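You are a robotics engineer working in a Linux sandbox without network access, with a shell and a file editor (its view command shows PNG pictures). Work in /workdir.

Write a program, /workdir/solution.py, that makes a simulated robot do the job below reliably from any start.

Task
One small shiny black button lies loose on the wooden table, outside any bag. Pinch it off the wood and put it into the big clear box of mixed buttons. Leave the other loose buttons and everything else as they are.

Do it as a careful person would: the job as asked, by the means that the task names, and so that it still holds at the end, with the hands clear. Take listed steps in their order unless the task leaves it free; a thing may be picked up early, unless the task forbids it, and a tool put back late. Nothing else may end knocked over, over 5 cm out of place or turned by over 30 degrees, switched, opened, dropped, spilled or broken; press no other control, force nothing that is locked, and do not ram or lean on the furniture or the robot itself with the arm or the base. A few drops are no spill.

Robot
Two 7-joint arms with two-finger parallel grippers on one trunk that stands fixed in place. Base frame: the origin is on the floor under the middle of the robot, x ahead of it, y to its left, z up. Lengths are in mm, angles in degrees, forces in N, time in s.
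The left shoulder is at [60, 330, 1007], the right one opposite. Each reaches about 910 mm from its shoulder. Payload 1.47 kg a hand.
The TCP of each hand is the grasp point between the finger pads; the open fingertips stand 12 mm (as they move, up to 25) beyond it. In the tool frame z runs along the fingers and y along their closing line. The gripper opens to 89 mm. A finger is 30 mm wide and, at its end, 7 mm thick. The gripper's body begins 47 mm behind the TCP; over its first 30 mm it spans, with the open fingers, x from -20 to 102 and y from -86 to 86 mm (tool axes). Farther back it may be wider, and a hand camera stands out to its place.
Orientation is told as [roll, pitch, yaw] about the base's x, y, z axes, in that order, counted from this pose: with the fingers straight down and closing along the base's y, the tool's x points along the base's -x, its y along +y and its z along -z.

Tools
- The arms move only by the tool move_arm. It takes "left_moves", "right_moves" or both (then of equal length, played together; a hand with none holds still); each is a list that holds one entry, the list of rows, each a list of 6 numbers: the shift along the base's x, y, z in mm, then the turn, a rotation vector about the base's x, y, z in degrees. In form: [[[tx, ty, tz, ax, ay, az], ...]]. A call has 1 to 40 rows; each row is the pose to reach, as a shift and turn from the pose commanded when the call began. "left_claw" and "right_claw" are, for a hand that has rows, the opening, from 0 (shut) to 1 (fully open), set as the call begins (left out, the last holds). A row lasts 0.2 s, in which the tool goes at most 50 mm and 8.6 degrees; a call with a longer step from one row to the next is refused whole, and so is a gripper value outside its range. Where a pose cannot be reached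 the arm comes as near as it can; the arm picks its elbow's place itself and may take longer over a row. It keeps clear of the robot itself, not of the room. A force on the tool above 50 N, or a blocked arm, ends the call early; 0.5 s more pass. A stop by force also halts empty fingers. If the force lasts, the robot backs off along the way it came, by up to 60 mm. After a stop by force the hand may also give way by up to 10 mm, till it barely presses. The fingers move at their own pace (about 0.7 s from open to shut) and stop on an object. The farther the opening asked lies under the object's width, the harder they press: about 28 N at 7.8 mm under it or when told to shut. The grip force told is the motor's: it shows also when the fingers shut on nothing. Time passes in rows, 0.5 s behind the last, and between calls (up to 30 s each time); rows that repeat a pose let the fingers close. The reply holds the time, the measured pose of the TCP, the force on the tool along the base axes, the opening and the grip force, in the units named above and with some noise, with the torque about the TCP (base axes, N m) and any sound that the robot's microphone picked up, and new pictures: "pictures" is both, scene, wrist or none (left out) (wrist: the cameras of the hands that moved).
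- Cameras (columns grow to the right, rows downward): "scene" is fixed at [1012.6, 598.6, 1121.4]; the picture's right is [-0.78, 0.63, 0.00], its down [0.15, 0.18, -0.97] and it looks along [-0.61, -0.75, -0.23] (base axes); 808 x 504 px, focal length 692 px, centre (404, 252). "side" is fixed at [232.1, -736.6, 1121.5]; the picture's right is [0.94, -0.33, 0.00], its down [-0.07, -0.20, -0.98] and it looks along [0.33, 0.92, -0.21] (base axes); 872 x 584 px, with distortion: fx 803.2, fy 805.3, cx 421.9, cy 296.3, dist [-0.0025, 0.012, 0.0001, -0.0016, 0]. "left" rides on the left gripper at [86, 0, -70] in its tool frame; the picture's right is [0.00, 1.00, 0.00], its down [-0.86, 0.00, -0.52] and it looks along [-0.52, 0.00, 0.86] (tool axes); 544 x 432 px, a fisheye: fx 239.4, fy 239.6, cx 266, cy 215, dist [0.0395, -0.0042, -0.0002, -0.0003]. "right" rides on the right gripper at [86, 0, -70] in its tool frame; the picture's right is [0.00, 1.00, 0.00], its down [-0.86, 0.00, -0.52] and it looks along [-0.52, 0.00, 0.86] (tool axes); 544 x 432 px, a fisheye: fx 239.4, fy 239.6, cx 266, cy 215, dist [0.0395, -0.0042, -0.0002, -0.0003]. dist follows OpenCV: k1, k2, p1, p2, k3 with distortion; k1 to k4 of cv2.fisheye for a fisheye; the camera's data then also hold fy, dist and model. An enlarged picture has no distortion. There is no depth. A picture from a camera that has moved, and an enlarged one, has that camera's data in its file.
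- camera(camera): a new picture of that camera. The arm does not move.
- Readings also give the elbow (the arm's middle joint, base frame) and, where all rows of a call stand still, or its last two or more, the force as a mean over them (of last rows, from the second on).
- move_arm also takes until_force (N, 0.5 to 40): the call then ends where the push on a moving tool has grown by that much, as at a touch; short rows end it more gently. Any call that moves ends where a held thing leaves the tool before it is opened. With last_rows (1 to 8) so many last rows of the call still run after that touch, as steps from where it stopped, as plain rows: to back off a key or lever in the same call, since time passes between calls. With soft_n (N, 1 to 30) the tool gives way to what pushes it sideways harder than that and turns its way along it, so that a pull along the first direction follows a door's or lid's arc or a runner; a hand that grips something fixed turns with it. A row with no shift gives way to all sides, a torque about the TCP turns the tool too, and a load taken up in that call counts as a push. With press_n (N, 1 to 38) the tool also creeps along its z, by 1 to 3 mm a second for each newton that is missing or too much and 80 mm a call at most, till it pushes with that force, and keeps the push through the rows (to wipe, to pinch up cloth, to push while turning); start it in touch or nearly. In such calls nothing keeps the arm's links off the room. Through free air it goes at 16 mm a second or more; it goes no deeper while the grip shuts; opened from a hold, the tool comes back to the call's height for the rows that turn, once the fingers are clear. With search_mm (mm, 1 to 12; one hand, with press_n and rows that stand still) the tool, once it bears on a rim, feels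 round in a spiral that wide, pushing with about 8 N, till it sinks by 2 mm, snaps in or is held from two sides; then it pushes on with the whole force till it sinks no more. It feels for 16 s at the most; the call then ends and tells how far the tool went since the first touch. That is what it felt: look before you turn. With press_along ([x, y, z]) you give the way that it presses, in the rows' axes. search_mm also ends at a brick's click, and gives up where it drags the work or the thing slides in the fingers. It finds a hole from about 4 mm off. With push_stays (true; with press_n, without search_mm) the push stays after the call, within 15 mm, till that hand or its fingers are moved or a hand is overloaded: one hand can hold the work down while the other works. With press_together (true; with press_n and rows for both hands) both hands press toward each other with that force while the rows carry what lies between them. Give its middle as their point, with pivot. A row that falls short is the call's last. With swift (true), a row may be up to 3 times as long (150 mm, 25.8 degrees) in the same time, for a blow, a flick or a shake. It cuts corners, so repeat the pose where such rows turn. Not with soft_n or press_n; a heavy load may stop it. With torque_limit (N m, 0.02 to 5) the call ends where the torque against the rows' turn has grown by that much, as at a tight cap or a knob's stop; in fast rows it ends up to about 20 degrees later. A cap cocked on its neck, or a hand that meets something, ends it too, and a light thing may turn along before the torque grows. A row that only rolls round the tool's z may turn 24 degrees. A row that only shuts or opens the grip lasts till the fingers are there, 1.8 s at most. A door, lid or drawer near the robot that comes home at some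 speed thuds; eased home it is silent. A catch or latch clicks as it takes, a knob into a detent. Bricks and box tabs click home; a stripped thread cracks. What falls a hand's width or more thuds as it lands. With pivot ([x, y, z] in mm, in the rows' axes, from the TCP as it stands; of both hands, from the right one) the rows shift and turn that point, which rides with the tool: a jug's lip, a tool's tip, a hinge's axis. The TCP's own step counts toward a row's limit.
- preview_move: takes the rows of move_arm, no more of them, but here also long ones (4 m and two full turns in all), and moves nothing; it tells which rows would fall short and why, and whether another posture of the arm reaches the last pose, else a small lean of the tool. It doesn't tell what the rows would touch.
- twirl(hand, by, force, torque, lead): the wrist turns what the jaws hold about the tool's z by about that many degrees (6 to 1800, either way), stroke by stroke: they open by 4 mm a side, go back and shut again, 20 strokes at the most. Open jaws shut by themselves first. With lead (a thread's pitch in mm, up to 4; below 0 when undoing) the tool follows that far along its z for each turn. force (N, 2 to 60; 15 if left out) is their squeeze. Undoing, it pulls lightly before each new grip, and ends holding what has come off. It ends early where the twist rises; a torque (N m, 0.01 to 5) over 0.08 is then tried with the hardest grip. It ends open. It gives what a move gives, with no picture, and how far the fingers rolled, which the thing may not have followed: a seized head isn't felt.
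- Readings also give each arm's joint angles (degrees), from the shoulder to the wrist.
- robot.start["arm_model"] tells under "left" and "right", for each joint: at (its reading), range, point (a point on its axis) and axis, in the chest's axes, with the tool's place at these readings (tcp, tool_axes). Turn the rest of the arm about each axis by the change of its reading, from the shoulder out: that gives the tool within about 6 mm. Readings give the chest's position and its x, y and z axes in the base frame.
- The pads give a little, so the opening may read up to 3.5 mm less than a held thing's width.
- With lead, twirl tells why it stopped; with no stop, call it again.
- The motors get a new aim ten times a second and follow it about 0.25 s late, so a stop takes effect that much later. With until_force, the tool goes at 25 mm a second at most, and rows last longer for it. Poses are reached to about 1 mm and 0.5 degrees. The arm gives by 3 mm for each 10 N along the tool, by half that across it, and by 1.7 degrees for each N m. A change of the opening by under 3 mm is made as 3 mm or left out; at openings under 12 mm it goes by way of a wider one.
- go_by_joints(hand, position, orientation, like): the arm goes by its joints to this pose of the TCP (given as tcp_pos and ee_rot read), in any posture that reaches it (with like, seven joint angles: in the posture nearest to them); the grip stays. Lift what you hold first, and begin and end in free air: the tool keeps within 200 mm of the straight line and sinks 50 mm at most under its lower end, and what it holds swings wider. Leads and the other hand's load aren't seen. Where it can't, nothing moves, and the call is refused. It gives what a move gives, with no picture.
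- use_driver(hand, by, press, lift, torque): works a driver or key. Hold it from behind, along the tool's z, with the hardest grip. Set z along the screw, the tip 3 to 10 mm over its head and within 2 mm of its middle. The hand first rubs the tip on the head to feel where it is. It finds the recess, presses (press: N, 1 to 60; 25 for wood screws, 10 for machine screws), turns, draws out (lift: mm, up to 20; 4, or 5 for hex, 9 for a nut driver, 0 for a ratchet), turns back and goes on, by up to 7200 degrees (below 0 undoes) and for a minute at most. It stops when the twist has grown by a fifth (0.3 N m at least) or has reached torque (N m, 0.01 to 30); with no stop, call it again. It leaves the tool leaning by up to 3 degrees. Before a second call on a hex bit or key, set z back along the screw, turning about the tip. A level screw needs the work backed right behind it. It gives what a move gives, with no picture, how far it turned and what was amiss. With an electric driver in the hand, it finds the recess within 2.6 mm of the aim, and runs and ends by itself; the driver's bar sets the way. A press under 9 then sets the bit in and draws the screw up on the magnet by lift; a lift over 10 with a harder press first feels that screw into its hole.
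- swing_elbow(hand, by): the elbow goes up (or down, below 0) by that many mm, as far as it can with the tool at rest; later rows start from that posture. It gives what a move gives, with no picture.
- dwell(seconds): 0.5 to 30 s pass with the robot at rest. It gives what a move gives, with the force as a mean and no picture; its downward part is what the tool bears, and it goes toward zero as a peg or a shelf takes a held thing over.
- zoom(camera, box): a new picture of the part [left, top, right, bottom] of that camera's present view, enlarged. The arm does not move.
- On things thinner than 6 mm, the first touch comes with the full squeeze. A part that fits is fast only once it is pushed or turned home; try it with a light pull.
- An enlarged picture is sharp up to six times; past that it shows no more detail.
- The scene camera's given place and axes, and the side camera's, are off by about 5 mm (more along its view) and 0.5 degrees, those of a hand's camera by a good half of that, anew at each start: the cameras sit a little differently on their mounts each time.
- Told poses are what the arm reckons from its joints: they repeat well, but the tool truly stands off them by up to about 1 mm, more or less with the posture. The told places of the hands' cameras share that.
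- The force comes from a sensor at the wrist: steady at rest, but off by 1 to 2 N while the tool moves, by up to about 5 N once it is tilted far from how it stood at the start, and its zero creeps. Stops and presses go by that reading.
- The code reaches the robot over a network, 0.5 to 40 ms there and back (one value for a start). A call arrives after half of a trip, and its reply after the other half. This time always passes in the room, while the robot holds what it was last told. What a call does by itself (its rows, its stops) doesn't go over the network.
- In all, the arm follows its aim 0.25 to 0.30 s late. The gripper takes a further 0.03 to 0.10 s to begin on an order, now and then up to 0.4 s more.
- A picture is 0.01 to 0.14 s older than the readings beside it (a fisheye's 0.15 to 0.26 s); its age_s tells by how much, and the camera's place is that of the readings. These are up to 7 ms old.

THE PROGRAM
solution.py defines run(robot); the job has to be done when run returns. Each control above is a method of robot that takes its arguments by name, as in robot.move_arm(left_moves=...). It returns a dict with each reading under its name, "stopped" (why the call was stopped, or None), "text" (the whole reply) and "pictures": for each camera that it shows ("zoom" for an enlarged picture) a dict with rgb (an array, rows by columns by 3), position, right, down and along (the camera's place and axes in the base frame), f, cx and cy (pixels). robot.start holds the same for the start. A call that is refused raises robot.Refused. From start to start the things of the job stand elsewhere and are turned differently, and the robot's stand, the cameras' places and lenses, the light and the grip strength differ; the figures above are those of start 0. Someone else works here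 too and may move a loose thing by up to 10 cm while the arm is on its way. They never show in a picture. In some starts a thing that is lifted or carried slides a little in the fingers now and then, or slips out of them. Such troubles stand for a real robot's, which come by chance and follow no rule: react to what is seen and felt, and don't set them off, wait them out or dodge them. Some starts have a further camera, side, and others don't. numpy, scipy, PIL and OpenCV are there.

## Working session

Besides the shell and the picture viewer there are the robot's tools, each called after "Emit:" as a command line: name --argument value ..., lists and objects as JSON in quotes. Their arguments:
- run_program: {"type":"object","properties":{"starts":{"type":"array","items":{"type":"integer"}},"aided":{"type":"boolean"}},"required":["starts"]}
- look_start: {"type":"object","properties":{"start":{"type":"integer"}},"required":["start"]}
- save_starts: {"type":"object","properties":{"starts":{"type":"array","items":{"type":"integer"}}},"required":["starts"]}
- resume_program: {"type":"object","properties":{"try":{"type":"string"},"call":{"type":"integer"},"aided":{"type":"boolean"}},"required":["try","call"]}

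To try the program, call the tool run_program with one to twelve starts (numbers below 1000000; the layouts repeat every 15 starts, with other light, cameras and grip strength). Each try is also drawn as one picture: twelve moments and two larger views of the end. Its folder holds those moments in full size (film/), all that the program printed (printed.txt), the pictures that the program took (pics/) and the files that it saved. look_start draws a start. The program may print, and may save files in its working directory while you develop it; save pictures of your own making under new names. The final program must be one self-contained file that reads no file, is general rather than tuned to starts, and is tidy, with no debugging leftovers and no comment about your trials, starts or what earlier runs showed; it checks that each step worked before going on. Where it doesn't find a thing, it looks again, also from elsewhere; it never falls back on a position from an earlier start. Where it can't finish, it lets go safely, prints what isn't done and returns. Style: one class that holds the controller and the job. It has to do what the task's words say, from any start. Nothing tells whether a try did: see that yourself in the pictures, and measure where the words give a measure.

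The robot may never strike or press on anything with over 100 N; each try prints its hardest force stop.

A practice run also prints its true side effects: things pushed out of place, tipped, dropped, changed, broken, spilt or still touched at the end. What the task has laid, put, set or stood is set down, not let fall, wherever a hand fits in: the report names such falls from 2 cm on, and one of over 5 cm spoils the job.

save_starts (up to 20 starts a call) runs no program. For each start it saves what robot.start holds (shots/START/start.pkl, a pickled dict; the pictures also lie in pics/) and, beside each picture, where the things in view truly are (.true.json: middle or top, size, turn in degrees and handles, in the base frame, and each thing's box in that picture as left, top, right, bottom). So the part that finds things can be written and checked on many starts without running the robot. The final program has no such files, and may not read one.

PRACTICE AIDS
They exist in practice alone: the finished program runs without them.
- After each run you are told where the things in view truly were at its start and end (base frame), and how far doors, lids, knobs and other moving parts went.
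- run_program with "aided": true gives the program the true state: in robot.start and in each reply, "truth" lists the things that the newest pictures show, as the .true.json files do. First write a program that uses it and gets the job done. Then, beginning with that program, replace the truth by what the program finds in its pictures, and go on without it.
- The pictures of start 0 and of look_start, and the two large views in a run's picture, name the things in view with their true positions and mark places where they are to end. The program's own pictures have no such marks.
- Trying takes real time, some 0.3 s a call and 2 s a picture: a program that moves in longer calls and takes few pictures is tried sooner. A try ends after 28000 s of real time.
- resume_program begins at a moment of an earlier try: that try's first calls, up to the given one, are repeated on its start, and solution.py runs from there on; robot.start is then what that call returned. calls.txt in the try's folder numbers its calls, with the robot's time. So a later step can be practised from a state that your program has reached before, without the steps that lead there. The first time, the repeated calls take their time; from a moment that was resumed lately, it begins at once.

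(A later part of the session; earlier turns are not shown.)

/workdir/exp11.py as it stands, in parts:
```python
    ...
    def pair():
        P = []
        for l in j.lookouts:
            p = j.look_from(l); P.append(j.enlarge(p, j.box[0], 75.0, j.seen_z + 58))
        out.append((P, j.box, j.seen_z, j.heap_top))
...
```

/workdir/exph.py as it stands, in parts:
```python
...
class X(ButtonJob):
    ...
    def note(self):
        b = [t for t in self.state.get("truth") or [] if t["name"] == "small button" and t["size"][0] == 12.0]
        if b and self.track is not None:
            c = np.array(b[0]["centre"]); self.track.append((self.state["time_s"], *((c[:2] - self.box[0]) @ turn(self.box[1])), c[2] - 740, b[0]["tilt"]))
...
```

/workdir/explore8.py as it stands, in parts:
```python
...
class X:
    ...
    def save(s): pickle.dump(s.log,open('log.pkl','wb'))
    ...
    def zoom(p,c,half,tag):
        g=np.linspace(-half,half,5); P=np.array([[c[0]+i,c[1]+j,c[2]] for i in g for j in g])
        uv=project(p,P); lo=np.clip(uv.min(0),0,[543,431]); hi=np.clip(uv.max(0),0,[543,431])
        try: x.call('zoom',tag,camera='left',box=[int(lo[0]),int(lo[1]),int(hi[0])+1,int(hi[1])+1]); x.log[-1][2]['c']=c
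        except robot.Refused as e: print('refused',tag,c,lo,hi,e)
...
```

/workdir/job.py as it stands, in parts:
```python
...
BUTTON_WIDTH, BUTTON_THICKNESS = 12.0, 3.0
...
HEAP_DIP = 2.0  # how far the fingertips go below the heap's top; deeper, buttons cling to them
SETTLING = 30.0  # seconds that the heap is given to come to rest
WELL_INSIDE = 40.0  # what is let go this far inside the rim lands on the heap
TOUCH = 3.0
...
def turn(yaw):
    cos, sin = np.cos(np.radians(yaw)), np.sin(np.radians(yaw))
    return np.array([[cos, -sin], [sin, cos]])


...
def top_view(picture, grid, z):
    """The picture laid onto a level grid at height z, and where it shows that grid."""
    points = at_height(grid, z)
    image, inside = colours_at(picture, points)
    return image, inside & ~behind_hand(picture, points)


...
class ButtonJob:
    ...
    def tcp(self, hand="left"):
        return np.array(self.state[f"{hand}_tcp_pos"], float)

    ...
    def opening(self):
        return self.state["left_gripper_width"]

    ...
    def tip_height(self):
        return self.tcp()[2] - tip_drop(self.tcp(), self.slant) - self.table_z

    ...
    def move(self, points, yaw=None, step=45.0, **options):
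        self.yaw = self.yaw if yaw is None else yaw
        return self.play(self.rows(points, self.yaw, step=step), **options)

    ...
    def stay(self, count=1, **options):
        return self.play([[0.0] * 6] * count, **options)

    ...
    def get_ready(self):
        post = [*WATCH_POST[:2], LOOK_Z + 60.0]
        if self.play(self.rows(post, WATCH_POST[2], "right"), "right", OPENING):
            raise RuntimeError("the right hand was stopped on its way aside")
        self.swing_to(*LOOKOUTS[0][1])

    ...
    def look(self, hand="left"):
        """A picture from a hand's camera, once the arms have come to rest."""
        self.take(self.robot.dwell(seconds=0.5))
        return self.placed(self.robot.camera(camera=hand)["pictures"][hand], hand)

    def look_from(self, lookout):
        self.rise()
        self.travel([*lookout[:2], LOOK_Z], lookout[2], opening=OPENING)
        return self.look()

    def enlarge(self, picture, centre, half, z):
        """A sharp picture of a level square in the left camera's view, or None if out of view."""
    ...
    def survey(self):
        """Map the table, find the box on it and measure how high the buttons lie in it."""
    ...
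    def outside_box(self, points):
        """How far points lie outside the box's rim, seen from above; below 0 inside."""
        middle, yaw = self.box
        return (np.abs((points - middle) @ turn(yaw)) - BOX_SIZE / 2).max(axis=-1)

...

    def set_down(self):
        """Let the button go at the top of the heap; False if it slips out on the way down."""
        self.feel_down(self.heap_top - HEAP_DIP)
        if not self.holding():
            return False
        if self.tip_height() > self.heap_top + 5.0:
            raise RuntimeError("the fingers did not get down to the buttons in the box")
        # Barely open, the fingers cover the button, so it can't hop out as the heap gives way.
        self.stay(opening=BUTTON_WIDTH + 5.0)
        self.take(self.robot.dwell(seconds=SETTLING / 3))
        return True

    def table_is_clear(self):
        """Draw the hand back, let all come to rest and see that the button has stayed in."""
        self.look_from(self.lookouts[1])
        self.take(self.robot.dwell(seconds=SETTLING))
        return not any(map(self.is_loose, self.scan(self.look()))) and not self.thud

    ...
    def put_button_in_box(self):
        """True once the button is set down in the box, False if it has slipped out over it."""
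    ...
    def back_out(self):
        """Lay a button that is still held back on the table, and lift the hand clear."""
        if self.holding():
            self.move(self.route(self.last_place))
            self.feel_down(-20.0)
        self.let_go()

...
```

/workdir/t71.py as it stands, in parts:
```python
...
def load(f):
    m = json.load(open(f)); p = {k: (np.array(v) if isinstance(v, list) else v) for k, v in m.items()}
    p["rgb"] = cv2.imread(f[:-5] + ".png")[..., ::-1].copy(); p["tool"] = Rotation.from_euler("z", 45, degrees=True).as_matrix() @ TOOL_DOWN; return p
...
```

Emit:
resume_program --try "074_start1025" --call 30 --aided true

```text
start 1025: the program ran to its end; ended at 49 s after 52 calls; force stops 0; side effects: button black was dropped, not set down; small button was let fall 5 cm into its place; picture: runs/078_start1025/film.png
truly, at the start (base frame, mm): small button middle [415.0, 275.0, 741.0], turned 134.0 degrees; button box middle [722.0, 0.0, 779.0], turned -44.0 degrees; baseball cap middle [577.0, 387.0, 768.0]; zip bag middle [581.0, 195.0, 740.0]; large button middle [625.0, 142.0, 742.0], turned 12.0 degrees; large button middle [652.0, 158.0, 742.0], turned -28.0 degrees; large button middle [608.0, 114.0, 742.0], turned 52.0 degrees; zip bag middle [720.0, 204.0, 741.0]; zip bag middle [752.0, 280.0, 741.0]; zip bag middle [752.0, 262.0, 740.0]; zip bag middle [783.0, 306.0, 742.0]; zip bag middle [776.0, 195.0, 743.0]; bag of a few white buttons middle [802.0, 356.0, 743.0], turned -45.0 degrees
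truly, at the end (base frame, mm): small button middle [686.0, -7.0, 790.0], turned 150.0 degrees; button box middle [722.0, 0.0, 779.0], turned -44.0 degrees; large button middle [608.0, 114.0, 742.0], turned 52.0 degrees; large button middle [778.0, 110.0, 742.0], turned 110.0 degrees; large button middle [625.0, 142.0, 742.0], turned 12.0 degrees; large button middle [652.0, 158.0, 742.0], turned -28.0 degrees; bag of large cream buttons middle [822.0, 154.0, 753.0], turned -45.0 degrees; bag of small yellow buttons middle [878.0, 109.0, 752.0], turned -45.0 degrees; zip bag middle [720.0, 204.0, 741.0]; bag of small yellow buttons middle [892.0, 51.0, 749.0], turned -45.0 degrees; zip bag middle [776.0, 195.0, 743.0]; zip bag middle [581.0, 195.0, 740.0]; bag of blue buttons middle [877.0, 139.0, 748.0], turned -45.0 degrees; new zip bag middle [921.0, -54.0, 745.0]; new zip bag middle [923.0, -51.0, 747.0]; bag of blue buttons middle [839.0, 188.0, 746.0], turned -45.0 degrees
46.6 [688.6, 1.7, 835.3] [-1.1, -0.4, 45.3] 17.6
48.6 687,-8,798,141 687,-8,798,141 687,-8,798,141 687,-8,798,141 687,-8,797,141 687,-8,797,143 687,-9,798,145 687,-9,798,145 687,-9,798,146 687,-9,798,146 686,-9,798,146 686,-9,798,145 686,-9,797,144 686,-9,797,144 686,-9,797,143 686,-9,797,143 686,-9,797,143 686,-9,797,143 686,-9,797,143 686,-9,797,143 686,-9,797,143 686,-9,797,143 686,-9,797,143 686,-9,797,143 686,-9,797,143 686,-9,797,143 686,-9,797,143 686,-9,797,143 686,-9,797,143 686,-9,797,143 686,-9,797,143 686,-9,797,143 686,-9,797,143 686,-9,797,143 686,-9,797,143 686,-9,797,143 686,-9,797,143 686,-9,797,143 686,-9,797,143 686,-9,797,143 686,-9,795,143 686,-9,790,143 686,-8,786,143 687,-9,786,146 687,-9,787,147 687,-10,789,148 687,-10,790,148 687,-9,792,147 687,-9,794,146 687,-9,795,146
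```

```bash
cd /workdir && cat > solution.py <<'E'
import cv2, numpy as np
def run(robot):
    out = []; ims = []
    r = robot.dwell(seconds=4.2)
    for _ in range(70):
        r = robot.zoom(camera="left", box=[206, 150, 326, 270])
        ims.append(cv2.resize(r["pictures"]["zoom"]["rgb"][..., ::-1], (200, 200), interpolation=cv2.INTER_AREA))
        out.append([(*[int(v) for v in t["centre"]], t.get("tilt")) for t in r.get("truth", []) if t["name"] == "small button"][:1])
    np.save("ims.npy", np.array(ims))
    r = robot.dwell(seconds=0.5)
    print(r["time_s"], " ".join(str(o[0][2] - 740) if o else "-" for o in out))
E
```

```text
(no output)
```

Emit:
resume_program --try "074_start1025" --call 30 --aided true

```text
start 1025: the program ran to its end; ended at 50 s after 72 calls; force stops 0; side effects: button black was dropped, not set down; small button was let fall 5 cm into its place; picture: runs/079_start1025/film.png
truly, at the start (base frame, mm): small button middle [415.0, 275.0, 741.0], turned 134.0 degrees; button box middle [722.0, 0.0, 779.0], turned -44.0 degrees; baseball cap middle [577.0, 387.0, 768.0]; zip bag middle [581.0, 195.0, 740.0]; large button middle [625.0, 142.0, 742.0], turned 12.0 degrees; large button middle [652.0, 158.0, 742.0], turned -28.0 degrees; large button middle [608.0, 114.0, 742.0], turned 52.0 degrees; zip bag middle [720.0, 204.0, 741.0]; zip bag middle [752.0, 280.0, 741.0]; zip bag middle [752.0, 262.0, 740.0]; zip bag middle [783.0, 306.0, 742.0]; zip bag middle [776.0, 195.0, 743.0]; bag of a few white buttons middle [802.0, 356.0, 743.0], turned -45.0 degrees
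truly, at the end (base frame, mm): small button middle [686.0, -7.0, 790.0], turned 149.0 degrees; button box middle [722.0, 0.0, 779.0], turned -44.0 degrees; large button middle [608.0, 114.0, 742.0], turned 52.0 degrees; large button middle [778.0, 110.0, 742.0], turned 110.0 degrees; large button middle [625.0, 142.0, 742.0], turned 12.0 degrees; large button middle [652.0, 158.0, 742.0], turned -28.0 degrees; bag of large cream buttons middle [822.0, 154.0, 753.0], turned -45.0 degrees; bag of small yellow buttons middle [878.0, 109.0, 752.0], turned -45.0 degrees; zip bag middle [720.0, 204.0, 741.0]; bag of small yellow buttons middle [892.0, 51.0, 749.0], turned -45.0 degrees; zip bag middle [776.0, 195.0, 743.0]; zip bag middle [581.0, 195.0, 740.0]; bag of blue buttons middle [877.0, 139.0, 748.0], turned -45.0 degrees; new zip bag middle [921.0, -54.0, 745.0]; new zip bag middle [923.0, -51.0, 747.0]; bag of blue buttons middle [839.0, 188.0, 746.0], turned -45.0 degrees
49.8 57 57 57 57 55 50 46 46 47 49 50 52 54 56 58 59 62 66 69 72 76 81 86 93 97 101 105 107 108 109 109 108 106 103 99 93 85 74 55 50 50 50 50 50 51 51 51 51 51 51 52 52 52 52 52 51 51 51 51 51 51 51 51 50 50 50 51 51 51 51
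```

```bash
cd /workdir && rm -f v/m.png && python3 - <<'E'
import numpy as np, cv2
a = np.load("runs/079_start1025/ims.npy")
idx = list(range(12, 72, 3))[:20] + [69] * 4
idx = [min(i, 69) for i in idx]
ims = [a[i].copy() for i in idx]
for i, im in zip(idx, ims): cv2.putText(im, str(i), (2, 14), 0, .5, (0, 255, 255), 1)
cv2.imwrite("v/m.png", np.vstack([np.hstack(ims[i:i+6]) for i in range(0, 24, 6)]))
E
```

```text
(no output)
```

View /workdir/v/m.png

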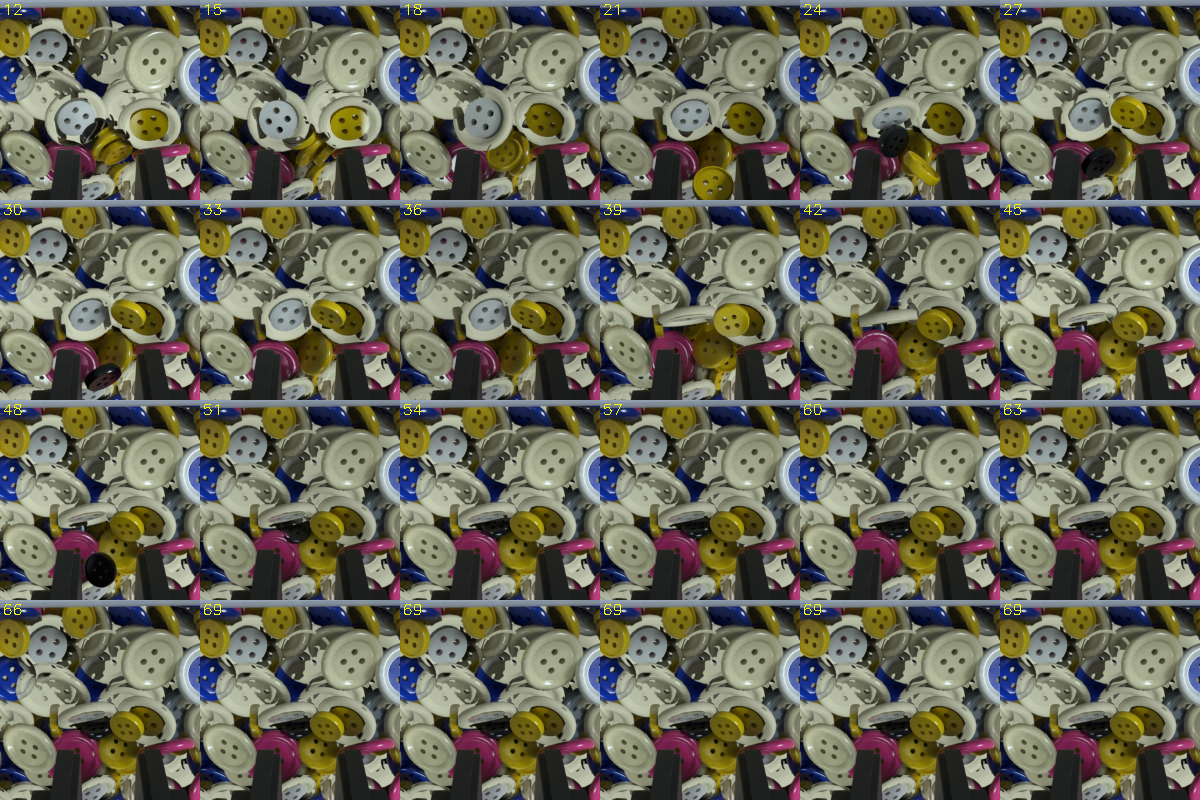

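```bash
cd /workdir && python3 - <<'E'
s = open("job.py").read()
s = s.replace('''SETTLING = 30.0  # seconds that the heap is given to come to rest
''', '''SETTLING, LONGEST_DWELL = 60.0, 30.0  # seconds that the heap is given to come to rest, and per call
''')
s = s.replace('''        # Barely open, the fingers cover the button, so it can't hop out as the heap gives way.
        self.stay(opening=BUTTON_WIDTH + 5.0)
        self.take(self.robot.dwell(seconds=SETTLING / 3))
        return True
''', '''        self.move(self.tcp() + [0.0, 0.0, BUTTON_THICKNESS + 1.0], opening=BUTTON_WIDTH + 5.0)
        # A heap that gives way can flick the button up, so the nearly shut fingers cover it.
        self.stay(opening=BUTTON_WIDTH / 2)
        self.let_settle()
        return True
''')
s = s.replace('''    def set_down(self):
''', '''    def let_settle(self):
        for _ in range(round(SETTLING / LONGEST_DWELL)):
            self.take(self.robot.dwell(seconds=LONGEST_DWELL))

    def set_down(self):
''')
s = s.replace('''        self.take(self.robot.dwell(seconds=SETTLING))
        return not any''', '''        self.let_settle()
        return not any''')
open("job.py", "w").write(s)
E
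awk 'length > 100' job.py; cat > exp20.py <<'E'


import pickle
class W(ButtonJob):
    def take(self, reply):
        ButtonJob.take(self, reply)
        b = [t for t in reply.get("truth") or [] if t["name"] == "small button" and t["size"][0] == 12.0 and (self.box is None or self.i is None or self.outside_box(np.array(t["centre"][:2])) < 0)]
        if b and reply.get("time_s"): self.rec.append((reply["time_s"], *b[0]["centre"], b[0]["tilt"]))
    def let_settle(self):
        if self.i is None: self.i = len(self.rec) - 3; self.note += f"h={self.tip_height():.0f} w={self.opening()} f={self.state['left_gripper_force']}"
        for _ in range(30): self.take(self.robot.dwell(seconds=1.5))
    def table_is_clear(self):
        ok = ButtonJob.table_is_clear(self)
        R = np.array(self.rec[self.i:]); d = np.linalg.norm(np.diff(R[:, 1:4], axis=0), axis=1); t = R[1:, 0] - R[0, 0]
        L = np.c_[(R[:, 1:3] - self.box[0]) @ turn(self.box[1]), R[:, 3] - 740]
        self.note += f" n={len(R)} " + ">".join(",".join(f"{v:.0f}" for v in L[j]) for j in (0, -1)) + " | " + " ".join(f"{a:.0f}s:{b:.0f}" for a, b in zip(t, d) if b >= 2.5) + ("" if ok else " NOTCLEAR")
        pickle.dump((self.note, R, self.box), open("w.pkl", "wb"))
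        return ok
def run(robot):
    j = W(robot); j.rec = []; j.i = None; j.note = ""
    try:
        j.get_ready(); j.survey(); j.put_button_in_box()
    except RuntimeError as e: j.note += str(e); j.back_out()
    print(j.note[:300])
    j.move([300.0, 620.0, 1150.0], 150.0)
E
cat job.py exp20.py > solution.py
```

```text
(no output)
```

Emit:
run_program --starts '[1025,243,254,1036,1037,1038,1039,1040,1041,1042,1043,1044]' --aided true

```text
start 1025: the program ran to its end; ended at 175 s after 104 calls; force stops 0; side effects: none; picture: runs/080_start1025/film.png
truly, at the start (base frame, mm): small button middle [415.0, 275.0, 741.0], turned 134.0 degrees; button box middle [722.0, 0.0, 779.0], turned -44.0 degrees; baseball cap middle [577.0, 387.0, 768.0]; zip bag middle [581.0, 195.0, 740.0]; large button middle [625.0, 142.0, 742.0], turned 12.0 degrees; large button middle [652.0, 158.0, 742.0], turned -28.0 degrees; large button middle [608.0, 114.0, 742.0], turned 52.0 degrees; zip bag middle [720.0, 204.0, 741.0]; zip bag middle [752.0, 280.0, 741.0]; zip bag middle [752.0, 262.0, 740.0]; zip bag middle [783.0, 306.0, 742.0]; zip bag middle [776.0, 195.0, 743.0]; bag of a few white buttons middle [802.0, 356.0, 743.0], turned -45.0 degrees
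truly, at the end (base frame, mm): button box middle [722.0, 0.0, 779.0], turned -44.0 degrees
h=74 w=6.4 f=0.1 n=68 -22,-21,71>-14,-25,27 | 1s:18 64s:15 68s:3 78s:8 80s:6 82s:8 94s:3 108s:3

start 243: the program ran to its end; ended at 175 s after 104 calls; force stops 0; side effects: none; picture: runs/080_start243/film.png
truly, at the start (base frame, mm): small button middle [439.0, 176.0, 741.0], turned 110.0 degrees; button box middle [687.0, -35.0, 779.0], turned -44.0 degrees; baseball cap middle [542.0, 352.0, 768.0]; zip bag middle [546.0, 160.0, 740.0]; large button middle [590.0, 107.0, 742.0], turned 12.0 degrees; large button middle [573.0, 79.0, 742.0], turned 52.0 degrees; large button middle [616.0, 122.0, 742.0], turned -28.0 degrees; small button middle [656.0, 144.0, 741.0], turned 79.0 degrees
truly, at the end (base frame, mm): small button middle [652.0, -29.0, 792.0], turned 155.0 degrees; button box middle [687.0, -35.0, 779.0], turned -44.0 degrees
h=73 w=5.2 f=0.1 n=68 -22,-21,70>-29,-19,52 | 1s:18 67s:4 68s:3

start 254: the program ran to its end; ended at 180 s after 106 calls; force stops 0; side effects: none; picture: runs/080_start254/film.png
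truly, at the start (base frame, mm): small button middle [421.0, 186.0, 741.0], turned -65.0 degrees; button box middle [722.0, -70.0, 779.0], turned -44.0 degrees; large button middle [608.0, 44.0, 742.0], turned 52.0 degrees; baseball cap middle [577.0, 317.0, 768.0]
truly, at the end (base frame, mm): small button middle [696.0, -62.0, 796.0], turned 136.0 degrees; button box middle [722.0, -70.0, 779.0], turned -44.0 degrees
h=72 w=6.8 f=0.1 n=68 -17,-19,72>-23,-10,56 | 1s:16 17s:5 19s:8

start 1036: the program ran to its end; ended at 107 s after 71 calls; force stops 0; side effects: small button was let fall 4 cm into its place; picture: runs/080_start1036/film.png
truly, at the start (base frame, mm): small button middle [395.0, 206.0, 741.0], turned 1.0 degrees; button box middle [652.0, -70.0, 779.0], turned -44.0 degrees; large button middle [538.0, 44.0, 742.0], turned 52.0 degrees; large button middle [554.0, 71.0, 742.0], turned 12.0 degrees; baseball cap middle [507.0, 317.0, 768.0]; large button middle [581.0, 87.0, 742.0], turned -28.0 degrees; zip bag middle [511.0, 124.0, 740.0]; small button middle [621.0, 109.0, 741.0], turned 79.0 degrees; large button middle [708.0, 40.0, 742.0], turned 110.0 degrees; zip bag middle [649.0, 133.0, 741.0]
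truly, at the end (base frame, mm): small button middle [582.0, -30.0, 784.0], turned 52.0 degrees; button box middle [652.0, -70.0, 779.0], turned -44.0 degrees
h=275 w=24.1 f=0.0 n=34 -75,-16,44>-75,-16,44 |

start 1037: the program ran to its end; ended at 175 s after 111 calls; force stops 0; side effects: none; picture: runs/080_start1037/film.png
truly, at the start (base frame, mm): small button middle [536.0, 95.0, 741.0], turned 137.0 degrees; button box middle [722.0, -70.0, 779.0], turned -44.0 degrees; baseball cap middle [577.0, 317.0, 768.0]; zip bag middle [581.0, 124.0, 740.0]; large button middle [608.0, 44.0, 742.0], turned 52.0 degrees; large button middle [625.0, 71.0, 742.0], turned 12.0 degrees; large button middle [652.0, 87.0, 742.0], turned -28.0 degrees; zip bag middle [720.0, 133.0, 741.0]
truly, at the end (base frame, mm): small button middle [690.0, -62.0, 793.0], turned 92.0 degrees; button box middle [722.0, -70.0, 779.0], turned -44.0 degrees
h=74 w=6.0 f=0.0 n=68 -18,-22,74>-23,-13,53 | 1s:21

start 1038: the program ran to its end; ended at 179 s after 110 calls; force stops 0; side effects: none; picture: runs/080_start1038/film.png
truly, at the start (base frame, mm): small button middle [439.0, 176.0, 741.0], turned 110.0 degrees; button box middle [687.0, -35.0, 779.0], turned -44.0 degrees; baseball cap middle [542.0, 352.0, 768.0]; large button middle [573.0, 79.0, 742.0], turned 52.0 degrees; large button middle [590.0, 106.0, 742.0], turned 12.0 degrees; zip bag middle [546.0, 159.0, 740.0]; large button middle [616.0, 122.0, 742.0], turned -28.0 degrees
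truly, at the end (base frame, mm): small button middle [648.0, -29.0, 793.0], turned 44.0 degrees; button box middle [687.0, -35.0, 779.0], turned -44.0 degrees
h=75 w=4.8 f=0.1 n=68 -22,-22,71>-34,-20,53 | 1s:19

start 1039: the program ran to its end; ended at 179 s after 111 calls; force stops 0; side effects: none; picture: runs/080_start1039/film.png
truly, at the start (base frame, mm): small button middle [474.0, 209.0, 741.0], turned -42.0 degrees; button box middle [722.0, -70.0, 779.0], turned -44.0 degrees; baseball cap middle [577.0, 317.0, 768.0]; zip bag middle [581.0, 124.0, 740.0]
truly, at the end (base frame, mm): small button middle [672.0, -66.0, 795.0], turned -137.0 degrees; button box middle [722.0, -70.0, 779.0], turned -44.0 degrees
h=74 w=4.8 f=0.1 n=68 -17,-12,75>-42,-29,55 | 1s:32 2s:5

start 1040: the program ran to its end; ended at 182 s after 105 calls; force stops 0; side effects: none; picture: runs/080_start1040/film.png
truly, at the start (base frame, mm): small button middle [415.0, 275.0, 741.0], turned 134.0 degrees; button box middle [722.0, 0.0, 779.0], turned -44.0 degrees; baseball cap middle [577.0, 387.0, 768.0]; zip bag middle [581.0, 195.0, 740.0]; large button middle [625.0, 142.0, 742.0], turned 12.0 degrees; large button middle [652.0, 158.0, 742.0], turned -28.0 degrees; zip bag middle [752.0, 280.0, 741.0]; zip bag middle [752.0, 262.0, 740.0]; zip bag middle [720.0, 204.0, 741.0]; large button middle [608.0, 114.0, 742.0], turned 52.0 degrees; zip bag middle [783.0, 306.0, 742.0]; bag of a few white buttons middle [802.0, 356.0, 743.0], turned -45.0 degrees
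truly, at the end (base frame, mm): small button middle [689.0, 8.0, 792.0], turned 145.0 degrees; button box middle [722.0, 0.0, 779.0], turned -44.0 degrees
h=73 w=6.8 f=0.1 n=68 -22,-21,71>-29,-18,52 | 1s:20

start 1041: the program ran to its end; ended at 117 s after 89 calls; force stops 0; side effects: small button was let fall 5 cm into its place; picture: runs/080_start1041/film.png
truly, at the start (base frame, mm): small button middle [641.0, 251.0, 741.0], turned 159.0 degrees; button box middle [687.0, -35.0, 779.0], turned -44.0 degrees; baseball cap middle [542.0, 352.0, 768.0]; zip bag middle [546.0, 160.0, 740.0]; large button middle [590.0, 107.0, 742.0], turned 12.0 degrees; large button middle [573.0, 79.0, 742.0], turned 52.0 degrees; large button middle [616.0, 122.0, 742.0], turned -28.0 degrees; small button middle [656.0, 144.0, 741.0], turned 79.0 degrees; zip bag middle [685.0, 169.0, 741.0]
truly, at the end (base frame, mm): small button middle [572.0, 3.0, 771.0], turned 88.0 degrees; button box middle [687.0, -35.0, 779.0], turned -44.0 degrees
h=275 w=24.1 f=0.0 n=34 -103,-45,33>-102,-46,31 |

start 1042: the program ran to its end; ended at 179 s after 111 calls; force stops 0; side effects: none; picture: runs/080_start1042/film.png
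truly, at the start (base frame, mm): small button middle [407.0, 206.0, 741.0], turned -171.0 degrees; button box middle [722.0, -71.0, 779.0], turned -44.0 degrees; baseball cap middle [578.0, 316.0, 768.0]; large button middle [608.0, 43.0, 742.0], turned 52.0 degrees; zip bag middle [581.0, 124.0, 740.0]; large button middle [625.0, 71.0, 742.0], turned 12.0 degrees; large button middle [652.0, 87.0, 742.0], turned -28.0 degrees
truly, at the end (base frame, mm): small button middle [688.0, -69.0, 795.0], turned -58.0 degrees; button box middle [722.0, -71.0, 779.0], turned -44.0 degrees
h=68 w=6.8 f=0.0 n=68 -18,-20,68>-20,-29,55 | 1s:13 31s:11

start 1043: the program ran to its end; ended at 181 s after 110 calls; force stops 0; side effects: none; picture: runs/080_start1043/film.png
truly, at the start (base frame, mm): small button middle [450.0, 275.0, 741.0], turned -94.0 degrees; button box middle [722.0, 0.0, 779.0], turned -44.0 degrees; baseball cap middle [577.0, 387.0, 768.0]
truly, at the end (base frame, mm): small button middle [695.0, 2.0, 796.0], turned -94.0 degrees; button box middle [722.0, 0.0, 779.0], turned -44.0 degrees
h=69 w=6.5 f=0.1 n=68 -20,-18,67>-20,-18,56 | 1s:11

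start 1044: the program ran to its end; ended at 212 s after 199 calls; force stops 0; side effects: button black on the floor; picture: runs/080_start1044/film.png
truly, at the start (base frame, mm): small button middle [421.0, 159.0, 741.0], turned 60.0 degrees; button box middle [722.0, -71.0, 779.0], turned -44.0 degrees; baseball cap middle [578.0, 316.0, 768.0]; zip bag middle [581.0, 124.0, 740.0]; large button middle [608.0, 43.0, 742.0], turned 52.0 degrees; large button middle [625.0, 71.0, 742.0], turned 12.0 degrees
truly, at the end (base frame, mm): small button middle [842.0, -773.0, 1.0], turned 33.0 degrees; button box middle [722.0, -71.0, 779.0], turned -44.0 degrees
h=70 w=6.5 f=0.1 n=31 -17,-30,71>24,-62,98 | 1s:15 24s:6 58s:66 NOTCLEARit was heard to fall and was not found again
```

```bash
cd /workdir && cat > exp21.py <<'E'


import pickle
class W(ButtonJob):
    def let_settle(self): pass
    def film(self):
        g = np.dstack(np.meshgrid(np.arange(-130, 130, 0.7), np.arange(-90, 90, 0.7), indexing="ij")) @ turn(self.box[1]).T + self.box[0]
        p = self.enlarge(self.look(), self.box[0], 125.0, self.table_z + 55)
        self.ims.append((self.state["time_s"], top_view(p, g, self.table_z + 55)[0].astype(np.uint8)))
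    def above(self):
        self.look_from((self.box[0][0] - 70, self.box[0][1] + 70, 135.0))
    def survey(self):
        ButtonJob.survey(self); self.above(); self.film(); self.look_from(self.lookouts[1])
    def table_is_clear(self):
        t = self.state["time_s"]; self.above()
        for _ in range(20):
            self.film(); self.take(self.robot.dwell(seconds=2.5))
        pickle.dump((t, self.last_place, self.box, [(a, cv2.imencode(".jpg", b, [1, 97])[1]) for a, b in self.ims]), open("w.pkl", "wb"))
        return True
def run(robot):
    j = W(robot); j.ims = []
    try:
        j.get_ready(); j.survey(); j.put_button_in_box()
    except RuntimeError as e: print(e); j.back_out()
    j.move([300.0, 620.0, 1150.0], 150.0)
E
cat job.py exp21.py > solution.py
```

```text
(no output)
```

Emit:
run_program --starts '[1046,1049,1050,1054,1058,1061,1064,1065]' --aided true

```text
start 1046: the program ran to its end; ended at 148 s after 130 calls; force stops 0; side effects: none; picture: runs/081_start1046/film.png
truly, at the start (base frame, mm): small button middle [455.0, 189.0, 741.0], turned 50.0 degrees; button box middle [722.0, -70.0, 779.0], turned -44.0 degrees; baseball cap middle [577.0, 317.0, 768.0]; zip bag middle [581.0, 124.0, 740.0]; large button middle [625.0, 71.0, 742.0], turned 12.0 degrees; large button middle [608.0, 44.0, 742.0], turned 52.0 degrees
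truly, at the end (base frame, mm): small button middle [679.0, -56.0, 791.0], turned 93.0 degrees; button box middle [722.0, -70.0, 779.0], turned -44.0 degrees

start 1049: the program ran to its end; ended at 149 s after 130 calls; force stops 0; side effects: none; picture: runs/081_start1049/film.png
truly, at the start (base frame, mm): small button middle [421.0, 186.0, 741.0], turned -65.0 degrees; button box middle [722.0, -70.0, 779.0], turned -44.0 degrees; baseball cap middle [577.0, 317.0, 768.0]; zip bag middle [581.0, 124.0, 740.0]; large button middle [608.0, 44.0, 742.0], turned 52.0 degrees; large button middle [625.0, 71.0, 742.0], turned 12.0 degrees; large button middle [652.0, 87.0, 742.0], turned -28.0 degrees
truly, at the end (base frame, mm): small button middle [645.0, -35.0, 786.0], turned -111.0 degrees; button box middle [722.0, -70.0, 779.0], turned -44.0 degrees

start 1050: the program ran to its end; ended at 147 s after 130 calls; force stops 0; side effects: none; picture: runs/081_start1050/film.png
truly, at the start (base frame, mm): small button middle [443.0, 164.0, 741.0], turned 13.0 degrees; button box middle [652.0, -70.0, 779.0], turned -44.0 degrees; baseball cap middle [507.0, 317.0, 768.0]; zip bag middle [511.0, 124.0, 740.0]; large button middle [554.0, 71.0, 742.0], turned 12.0 degrees; large button middle [538.0, 44.0, 742.0], turned 52.0 degrees; large button middle [581.0, 87.0, 742.0], turned -28.0 degrees; small button middle [621.0, 109.0, 741.0], turned 79.0 degrees; zip bag middle [649.0, 133.0, 741.0]; zip bag middle [681.0, 209.0, 741.0]; zip bag middle [681.0, 191.0, 740.0]; zip bag middle [705.0, 124.0, 743.0]; zip bag middle [713.0, 235.0, 742.0]; bag of a few white buttons middle [732.0, 285.0, 743.0], turned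 -45.0 degrees; large button middle [708.0, 40.0, 742.0], turned 110.0 degrees
truly, at the end (base frame, mm): small button middle [549.0, -71.0, 785.0], turned -146.0 degrees; button box middle [652.0, -70.0, 779.0], turned -44.0 degrees

start 1054: the program ran to its end; ended at 146 s after 125 calls; force stops 0; side effects: none; picture: runs/081_start1054/film.png
truly, at the start (base frame, mm): small button middle [474.0, 209.0, 741.0], turned -42.0 degrees; button box middle [722.0, -70.0, 779.0], turned -44.0 degrees; baseball cap middle [577.0, 317.0, 768.0]; zip bag middle [581.0, 124.0, 740.0]; large button middle [625.0, 71.0, 742.0], turned 12.0 degrees; large button middle [608.0, 44.0, 742.0], turned 52.0 degrees; large button middle [652.0, 87.0, 742.0], turned -28.0 degrees; small button middle [692.0, 109.0, 741.0], turned 79.0 degrees; zip bag middle [720.0, 133.0, 741.0]
truly, at the end (base frame, mm): small button middle [689.0, -63.0, 791.0], turned 50.0 degrees; button box middle [722.0, -70.0, 779.0], turned -44.0 degrees

start 1058: the program ran to its end; ended at 150 s after 131 calls; force stops 0; side effects: none; picture: runs/081_start1058/film.png
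truly, at the start (base frame, mm): small button middle [450.0, 275.0, 741.0], turned -94.0 degrees; button box middle [722.0, 0.0, 779.0], turned -44.0 degrees; baseball cap middle [577.0, 387.0, 768.0]; zip bag middle [581.0, 195.0, 740.0]; large button middle [608.0, 114.0, 742.0], turned 52.0 degrees; large button middle [625.0, 142.0, 742.0], turned 12.0 degrees
truly, at the end (base frame, mm): small button middle [687.0, 7.0, 793.0], turned -45.0 degrees; button box middle [722.0, 0.0, 779.0], turned -44.0 degrees

start 1061: the program ran to its end; ended at 146 s after 130 calls; force stops 0; side effects: none; picture: runs/081_start1061/film.png
truly, at the start (base frame, mm): small button middle [455.0, 189.0, 741.0], turned 50.0 degrees; button box middle [722.0, -70.0, 779.0], turned -44.0 degrees; large button middle [608.0, 44.0, 742.0], turned 52.0 degrees; large button middle [625.0, 71.0, 742.0], turned 12.0 degrees; zip bag middle [581.0, 124.0, 740.0]; baseball cap middle [577.0, 317.0, 768.0]
truly, at the end (base frame, mm): small button middle [679.0, -73.0, 797.0], turned 121.0 degrees; button box middle [722.0, -70.0, 779.0], turned -44.0 degrees

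start 1064: the program ran to its end; ended at 148 s after 125 calls; force stops 0; side effects: button black does not stay where it was left; picture: runs/081_start1064/film.png
truly, at the start (base frame, mm): small button middle [421.0, 186.0, 741.0], turned -65.0 degrees; button box middle [722.0, -71.0, 779.0], turned -44.0 degrees; baseball cap middle [578.0, 316.0, 768.0]; zip bag middle [581.0, 124.0, 740.0]
truly, at the end (base frame, mm): small button middle [697.0, -73.0, 792.0], turned -6.0 degrees; button box middle [722.0, -71.0, 779.0], turned -44.0 degrees

start 1065: the program ran to its end; ended at 142 s after 125 calls; force stops 0; side effects: none; picture: runs/081_start1065/film.png
truly, at the start (base frame, mm): small button middle [443.0, 164.0, 741.0], turned 13.0 degrees; button box middle [652.0, -70.0, 779.0], turned -44.0 degrees; baseball cap middle [507.0, 317.0, 768.0]; zip bag middle [511.0, 124.0, 740.0]; large button middle [581.0, 87.0, 742.0], turned -28.0 degrees; large button middle [538.0, 44.0, 742.0], turned 52.0 degrees; large button middle [554.0, 71.0, 742.0], turned 12.0 degrees; zip bag middle [681.0, 209.0, 741.0]; small button middle [621.0, 109.0, 741.0], turned 79.0 degrees; zip bag middle [649.0, 133.0, 741.0]; zip bag middle [681.0, 191.0, 740.0]; zip bag middle [713.0, 235.0, 742.0]; bag of a few white buttons middle [732.0, 285.0, 743.0], turned -45.0 degrees; zip bag middle [705.0, 124.0, 743.0]; bag of cord locks middle [767.0, 203.0, 746.0], turned -45.0 degrees
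truly, at the end (base frame, mm): small button middle [616.0, -65.0, 792.0], turned -117.0 degrees; button box middle [652.0, -70.0, 779.0], turned -44.0 degrees
```

```bash
cd /workdir && rm -f v/m.png && cat > t74.py <<'E'
import pickle, glob, cv2, numpy as np, sys
from job import turn
tiles = []; tot = 0
for d in sorted(sum((glob.glob(f"runs/{a}_start*") for a in sys.argv[1:]), [])):
    t0, place, box, pics = pickle.load(open(d + "/w.pkl", "rb"))
    raw = [cv2.imdecode(p, 1) for t, p in pics]
    ims = [cv2.GaussianBlur(r.astype(np.float32), (0, 0), 1.5) for r in raw]
    ims = [i / i.mean((0, 1)) for i in ims]
    ch = [cv2.morphologyEx((np.abs(a - b).max(-1) > 0.22).astype(np.uint8), cv2.MORPH_OPEN, np.ones((2, 2), np.uint8)) for a, b in zip(ims, ims[1:])]
    print(d[-4:], ((place - box[0]) @ turn(box[1])).round(), f"t1={pics[1][0]-t0:.0f} dt={pics[2][0]-pics[1][0]:.1f}", " ".join(f"{c.sum() * .49 / 10:.0f}" for c in ch))
    cnt = np.sum([cv2.dilate(c, np.ones((7, 7), np.uint8)) for c in ch[1:]], 0); tot = tot + cnt
    a = raw[-1][..., ::-1].copy(); a = (a * 0.6).astype(np.uint8); a[..., 2] = np.clip(a[..., 2] + cnt * 80.0, 0, 255); a[..., 1] = np.clip(a[..., 1] + ch[0] * 60.0, 0, 255)
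    tiles.append(a.transpose(1, 0, 2)[::-1])
tiles.append(cv2.applyColorMap(np.clip(cv2.GaussianBlur(tot.astype(np.float32), (0, 0), 5) * 20, 0, 255).astype(np.uint8), cv2.COLORMAP_JET).transpose(1, 0, 2)[::-1])
tiles.append(raw[0][..., ::-1].transpose(1, 0, 2)[::-1]); tiles.append(raw[-1][..., ::-1].transpose(1, 0, 2)[::-1])
while len(tiles) % 4: tiles.append(tiles[0] * 0)
cv2.imwrite("v/m.png", np.vstack([np.hstack(tiles[i:i+4]) for i in range(0, len(tiles), 4)]))
E
python3 t74.py 081
```

```text
1046 [-22. -21.] t1=5 dt=4.1 2076 0 0 0 0 0 0 0 0 0 0 0 0 0 0 0 0 0 0 0
1049 [-21. -21.] t1=5 dt=4.0 2309 0 0 0 0 0 0 0 0 0 0 0 0 0 0 0 0 0 0 0
1050 [-22. -21.] t1=5 dt=4.1 1725 10 0 0 4 0 0 9 17 0 0 0 1 0 193 165 19 2 0 0
1054 [-22. -21.] t1=5 dt=4.1 1837 0 0 0 0 0 0 0 0 2 0 4 7 1 0 0 0 0 3 0
1058 [-21. -21.] t1=5 dt=4.1 1656 0 0 0 0 0 0 0 0 0 0 0 0 0 0 0 0 0 0 0
1061 [-22. -20.] t1=5 dt=4.0 1887 13 7 0 1 0 0 0 0 0 0 0 0 0 0 0 0 0 0 0
1064 [-22. -21.] t1=5 dt=4.1 1871 0 0 0 0 0 1 0 0 0 0 0 0 0 0 1 0 3 39 0
1065 [-22. -21.] t1=5 dt=4.1 1672 0 0 0 0 0 0 0 0 0 0 0 0 0 0 0 0 0 0 0
```

View /workdir/v/m.png

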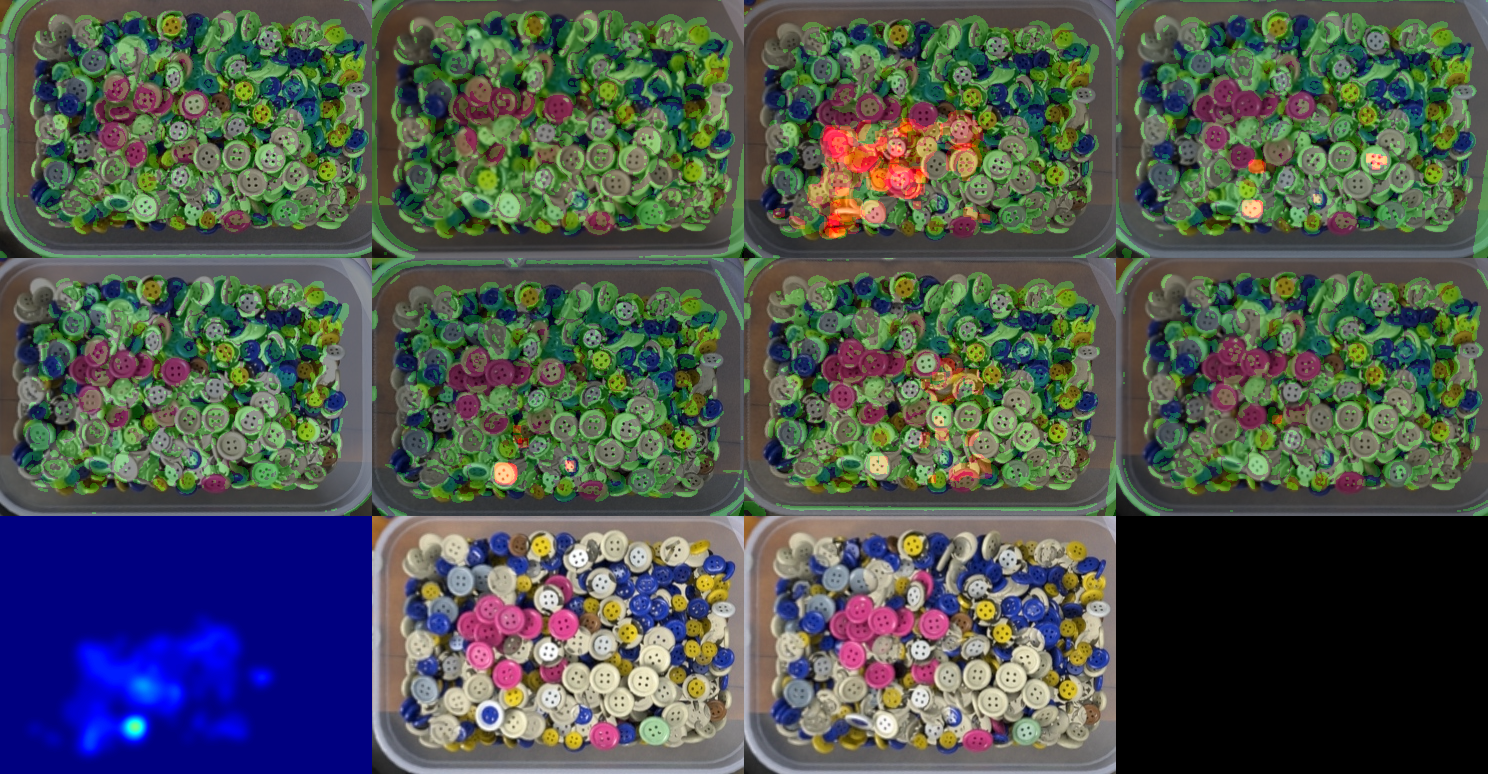

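```bash
cd /workdir && cat > exp22.py <<'E'


import pickle
def run(robot):
    j = ButtonJob(robot); j.get_ready(); j.survey(); pair = []
    for shift in ((-90.0, 0.0), (-20.0, 70.0)):
        p = j.look_from((*(j.box[0] + shift), j.yaw))
        pair.append(j.enlarge(p, j.box[0], 70.0, j.table_z + j.heap_top))
    pickle.dump((pair, j.box, j.seen_z, j.heap_top), open("w.pkl", "wb"))
    j.move([300.0, 620.0, 1150.0], 150.0)
E
cat job.py exp22.py > solution.py
```

```text
(no output)
```

Emit:
run_program --starts '[1066,1067,1071,1073,1080,1078]' --aided true

```text
start 1066: the program ran to its end; ended at 27 s after 17 calls; force stops 0; side effects: none; picture: runs/082_start1066/film.png
truly, at the start (base frame, mm): small button middle [395.0, 206.0, 741.0], turned 1.0 degrees; button box middle [652.0, -70.0, 779.0], turned -44.0 degrees; baseball cap middle [507.0, 317.0, 768.0]; zip bag middle [511.0, 124.0, 740.0]; large button middle [538.0, 44.0, 742.0], turned 52.0 degrees; zip bag middle [681.0, 209.0, 741.0]; zip bag middle [681.0, 191.0, 740.0]; zip bag middle [713.0, 235.0, 742.0]; large button middle [554.0, 71.0, 742.0], turned 12.0 degrees; bag of a few white buttons middle [732.0, 285.0, 743.0], turned -45.0 degrees; zip bag middle [649.0, 133.0, 741.0]; large button middle [581.0, 87.0, 742.0], turned -28.0 degrees; small button middle [621.0, 109.0, 741.0], turned 79.0 degrees; zip bag middle [705.0, 124.0, 743.0]; bag of cord locks middle [767.0, 203.0, 746.0], turned -45.0 degrees
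truly, at the end (base frame, mm): small button middle [395.0, 206.0, 741.0], turned 1.0 degrees; button box middle [652.0, -70.0, 779.0], turned -44.0 degrees

start 1067: the program ran to its end; ended at 27 s after 17 calls; force stops 0; side effects: none; picture: runs/082_start1067/film.png
truly, at the start (base frame, mm): small button middle [536.0, 95.0, 741.0], turned 137.0 degrees; button box middle [722.0, -70.0, 779.0], turned -44.0 degrees; baseball cap middle [577.0, 317.0, 768.0]; zip bag middle [581.0, 124.0, 740.0]; large button middle [625.0, 71.0, 742.0], turned 12.0 degrees; large button middle [608.0, 44.0, 742.0], turned 52.0 degrees; large button middle [652.0, 87.0, 742.0], turned -28.0 degrees; small button middle [692.0, 109.0, 741.0], turned 79.0 degrees
truly, at the end (base frame, mm): small button middle [536.0, 95.0, 741.0], turned 137.0 degrees; button box middle [722.0, -70.0, 779.0], turned -44.0 degrees

start 1071: the program ran to its end; ended at 25 s after 17 calls; force stops 0; side effects: none; picture: runs/082_start1071/film.png
truly, at the start (base frame, mm): small button middle [641.0, 251.0, 741.0], turned 159.0 degrees; button box middle [687.0, -35.0, 779.0], turned -44.0 degrees; baseball cap middle [542.0, 352.0, 768.0]; zip bag middle [546.0, 160.0, 740.0]; large button middle [590.0, 107.0, 742.0], turned 12.0 degrees; large button middle [573.0, 79.0, 742.0], turned 52.0 degrees; large button middle [616.0, 122.0, 742.0], turned -28.0 degrees; small button middle [656.0, 144.0, 741.0], turned 79.0 degrees; zip bag middle [685.0, 169.0, 741.0]; zip bag middle [716.0, 244.0, 741.0]; zip bag middle [716.0, 227.0, 740.0]
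truly, at the end (base frame, mm): small button middle [641.0, 251.0, 741.0], turned 159.0 degrees; button box middle [687.0, -35.0, 779.0], turned -44.0 degrees

start 1073: the program ran to its end; ended at 26 s after 17 calls; force stops 0; side effects: none; picture: runs/082_start1073/film.png
truly, at the start (base frame, mm): small button middle [450.0, 275.0, 741.0], turned -94.0 degrees; button box middle [722.0, 0.0, 779.0], turned -44.0 degrees; baseball cap middle [577.0, 387.0, 768.0]; zip bag middle [581.0, 195.0, 740.0]; large button middle [625.0, 142.0, 742.0], turned 12.0 degrees; large button middle [608.0, 114.0, 742.0], turned 52.0 degrees; large button middle [652.0, 158.0, 742.0], turned -28.0 degrees; small button middle [692.0, 179.0, 741.0], turned 79.0 degrees; zip bag middle [720.0, 204.0, 741.0]
truly, at the end (base frame, mm): small button middle [450.0, 275.0, 741.0], turned -94.0 degrees; button box middle [722.0, 0.0, 779.0], turned -44.0 degrees

start 1080: the program ran to its end; ended at 23 s after 17 calls; force stops 0; side effects: none; picture: runs/082_start1080/film.png
truly, at the start (base frame, mm): small button middle [443.0, 164.0, 741.0], turned 13.0 degrees; button box middle [652.0, -70.0, 779.0], turned -44.0 degrees; baseball cap middle [507.0, 317.0, 768.0]; zip bag middle [511.0, 124.0, 740.0]; large button middle [554.0, 71.0, 742.0], turned 12.0 degrees; large button middle [538.0, 44.0, 742.0], turned 52.0 degrees; large button middle [581.0, 87.0, 742.0], turned -28.0 degrees; small button middle [621.0, 109.0, 741.0], turned 79.0 degrees; zip bag middle [649.0, 133.0, 741.0]; zip bag middle [681.0, 209.0, 741.0]; zip bag middle [681.0, 191.0, 740.0]; zip bag middle [705.0, 124.0, 743.0];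 zip bag middle [713.0, 235.0, 742.0]; large button middle [708.0, 40.0, 742.0], turned 110.0 degrees; bag of a few white buttons middle [732.0, 285.0, 743.0], turned -45.0 degrees; bag of large cream buttons middle [751.0, 84.0, 753.0], turned -45.0 degrees
truly, at the end (base frame, mm): small button middle [443.0, 164.0, 741.0], turned 13.0 degrees; button box middle [652.0, -70.0, 779.0], turned -44.0 degrees

start 1078: the program ran to its end; ended at 26 s after 17 calls; force stops 0; side effects: none; picture: runs/082_start1078/film.png
truly, at the start (base frame, mm): small button middle [401.0, 169.0, 741.0], turned -130.0 degrees; button box middle [687.0, -106.0, 779.0], turned -44.0 degrees; baseball cap middle [542.0, 281.0, 768.0]; zip bag middle [546.0, 89.0, 740.0]; large button middle [590.0, 36.0, 742.0], turned 12.0 degrees; large button middle [573.0, 8.0, 742.0], turned 52.0 degrees; large button middle [616.0, 52.0, 742.0], turned -28.0 degrees; small button middle [656.0, 73.0, 741.0], turned 79.0 degrees; zip bag middle [685.0, 98.0, 741.0]; zip bag middle [716.0, 174.0, 741.0]; zip bag middle [716.0, 156.0, 740.0]; zip bag middle [748.0, 200.0, 742.0]
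truly, at the end (base frame, mm): small button middle [401.0, 169.0, 741.0], turned -130.0 degrees; button box middle [687.0, -106.0, 779.0], turned -44.0 degrees
```

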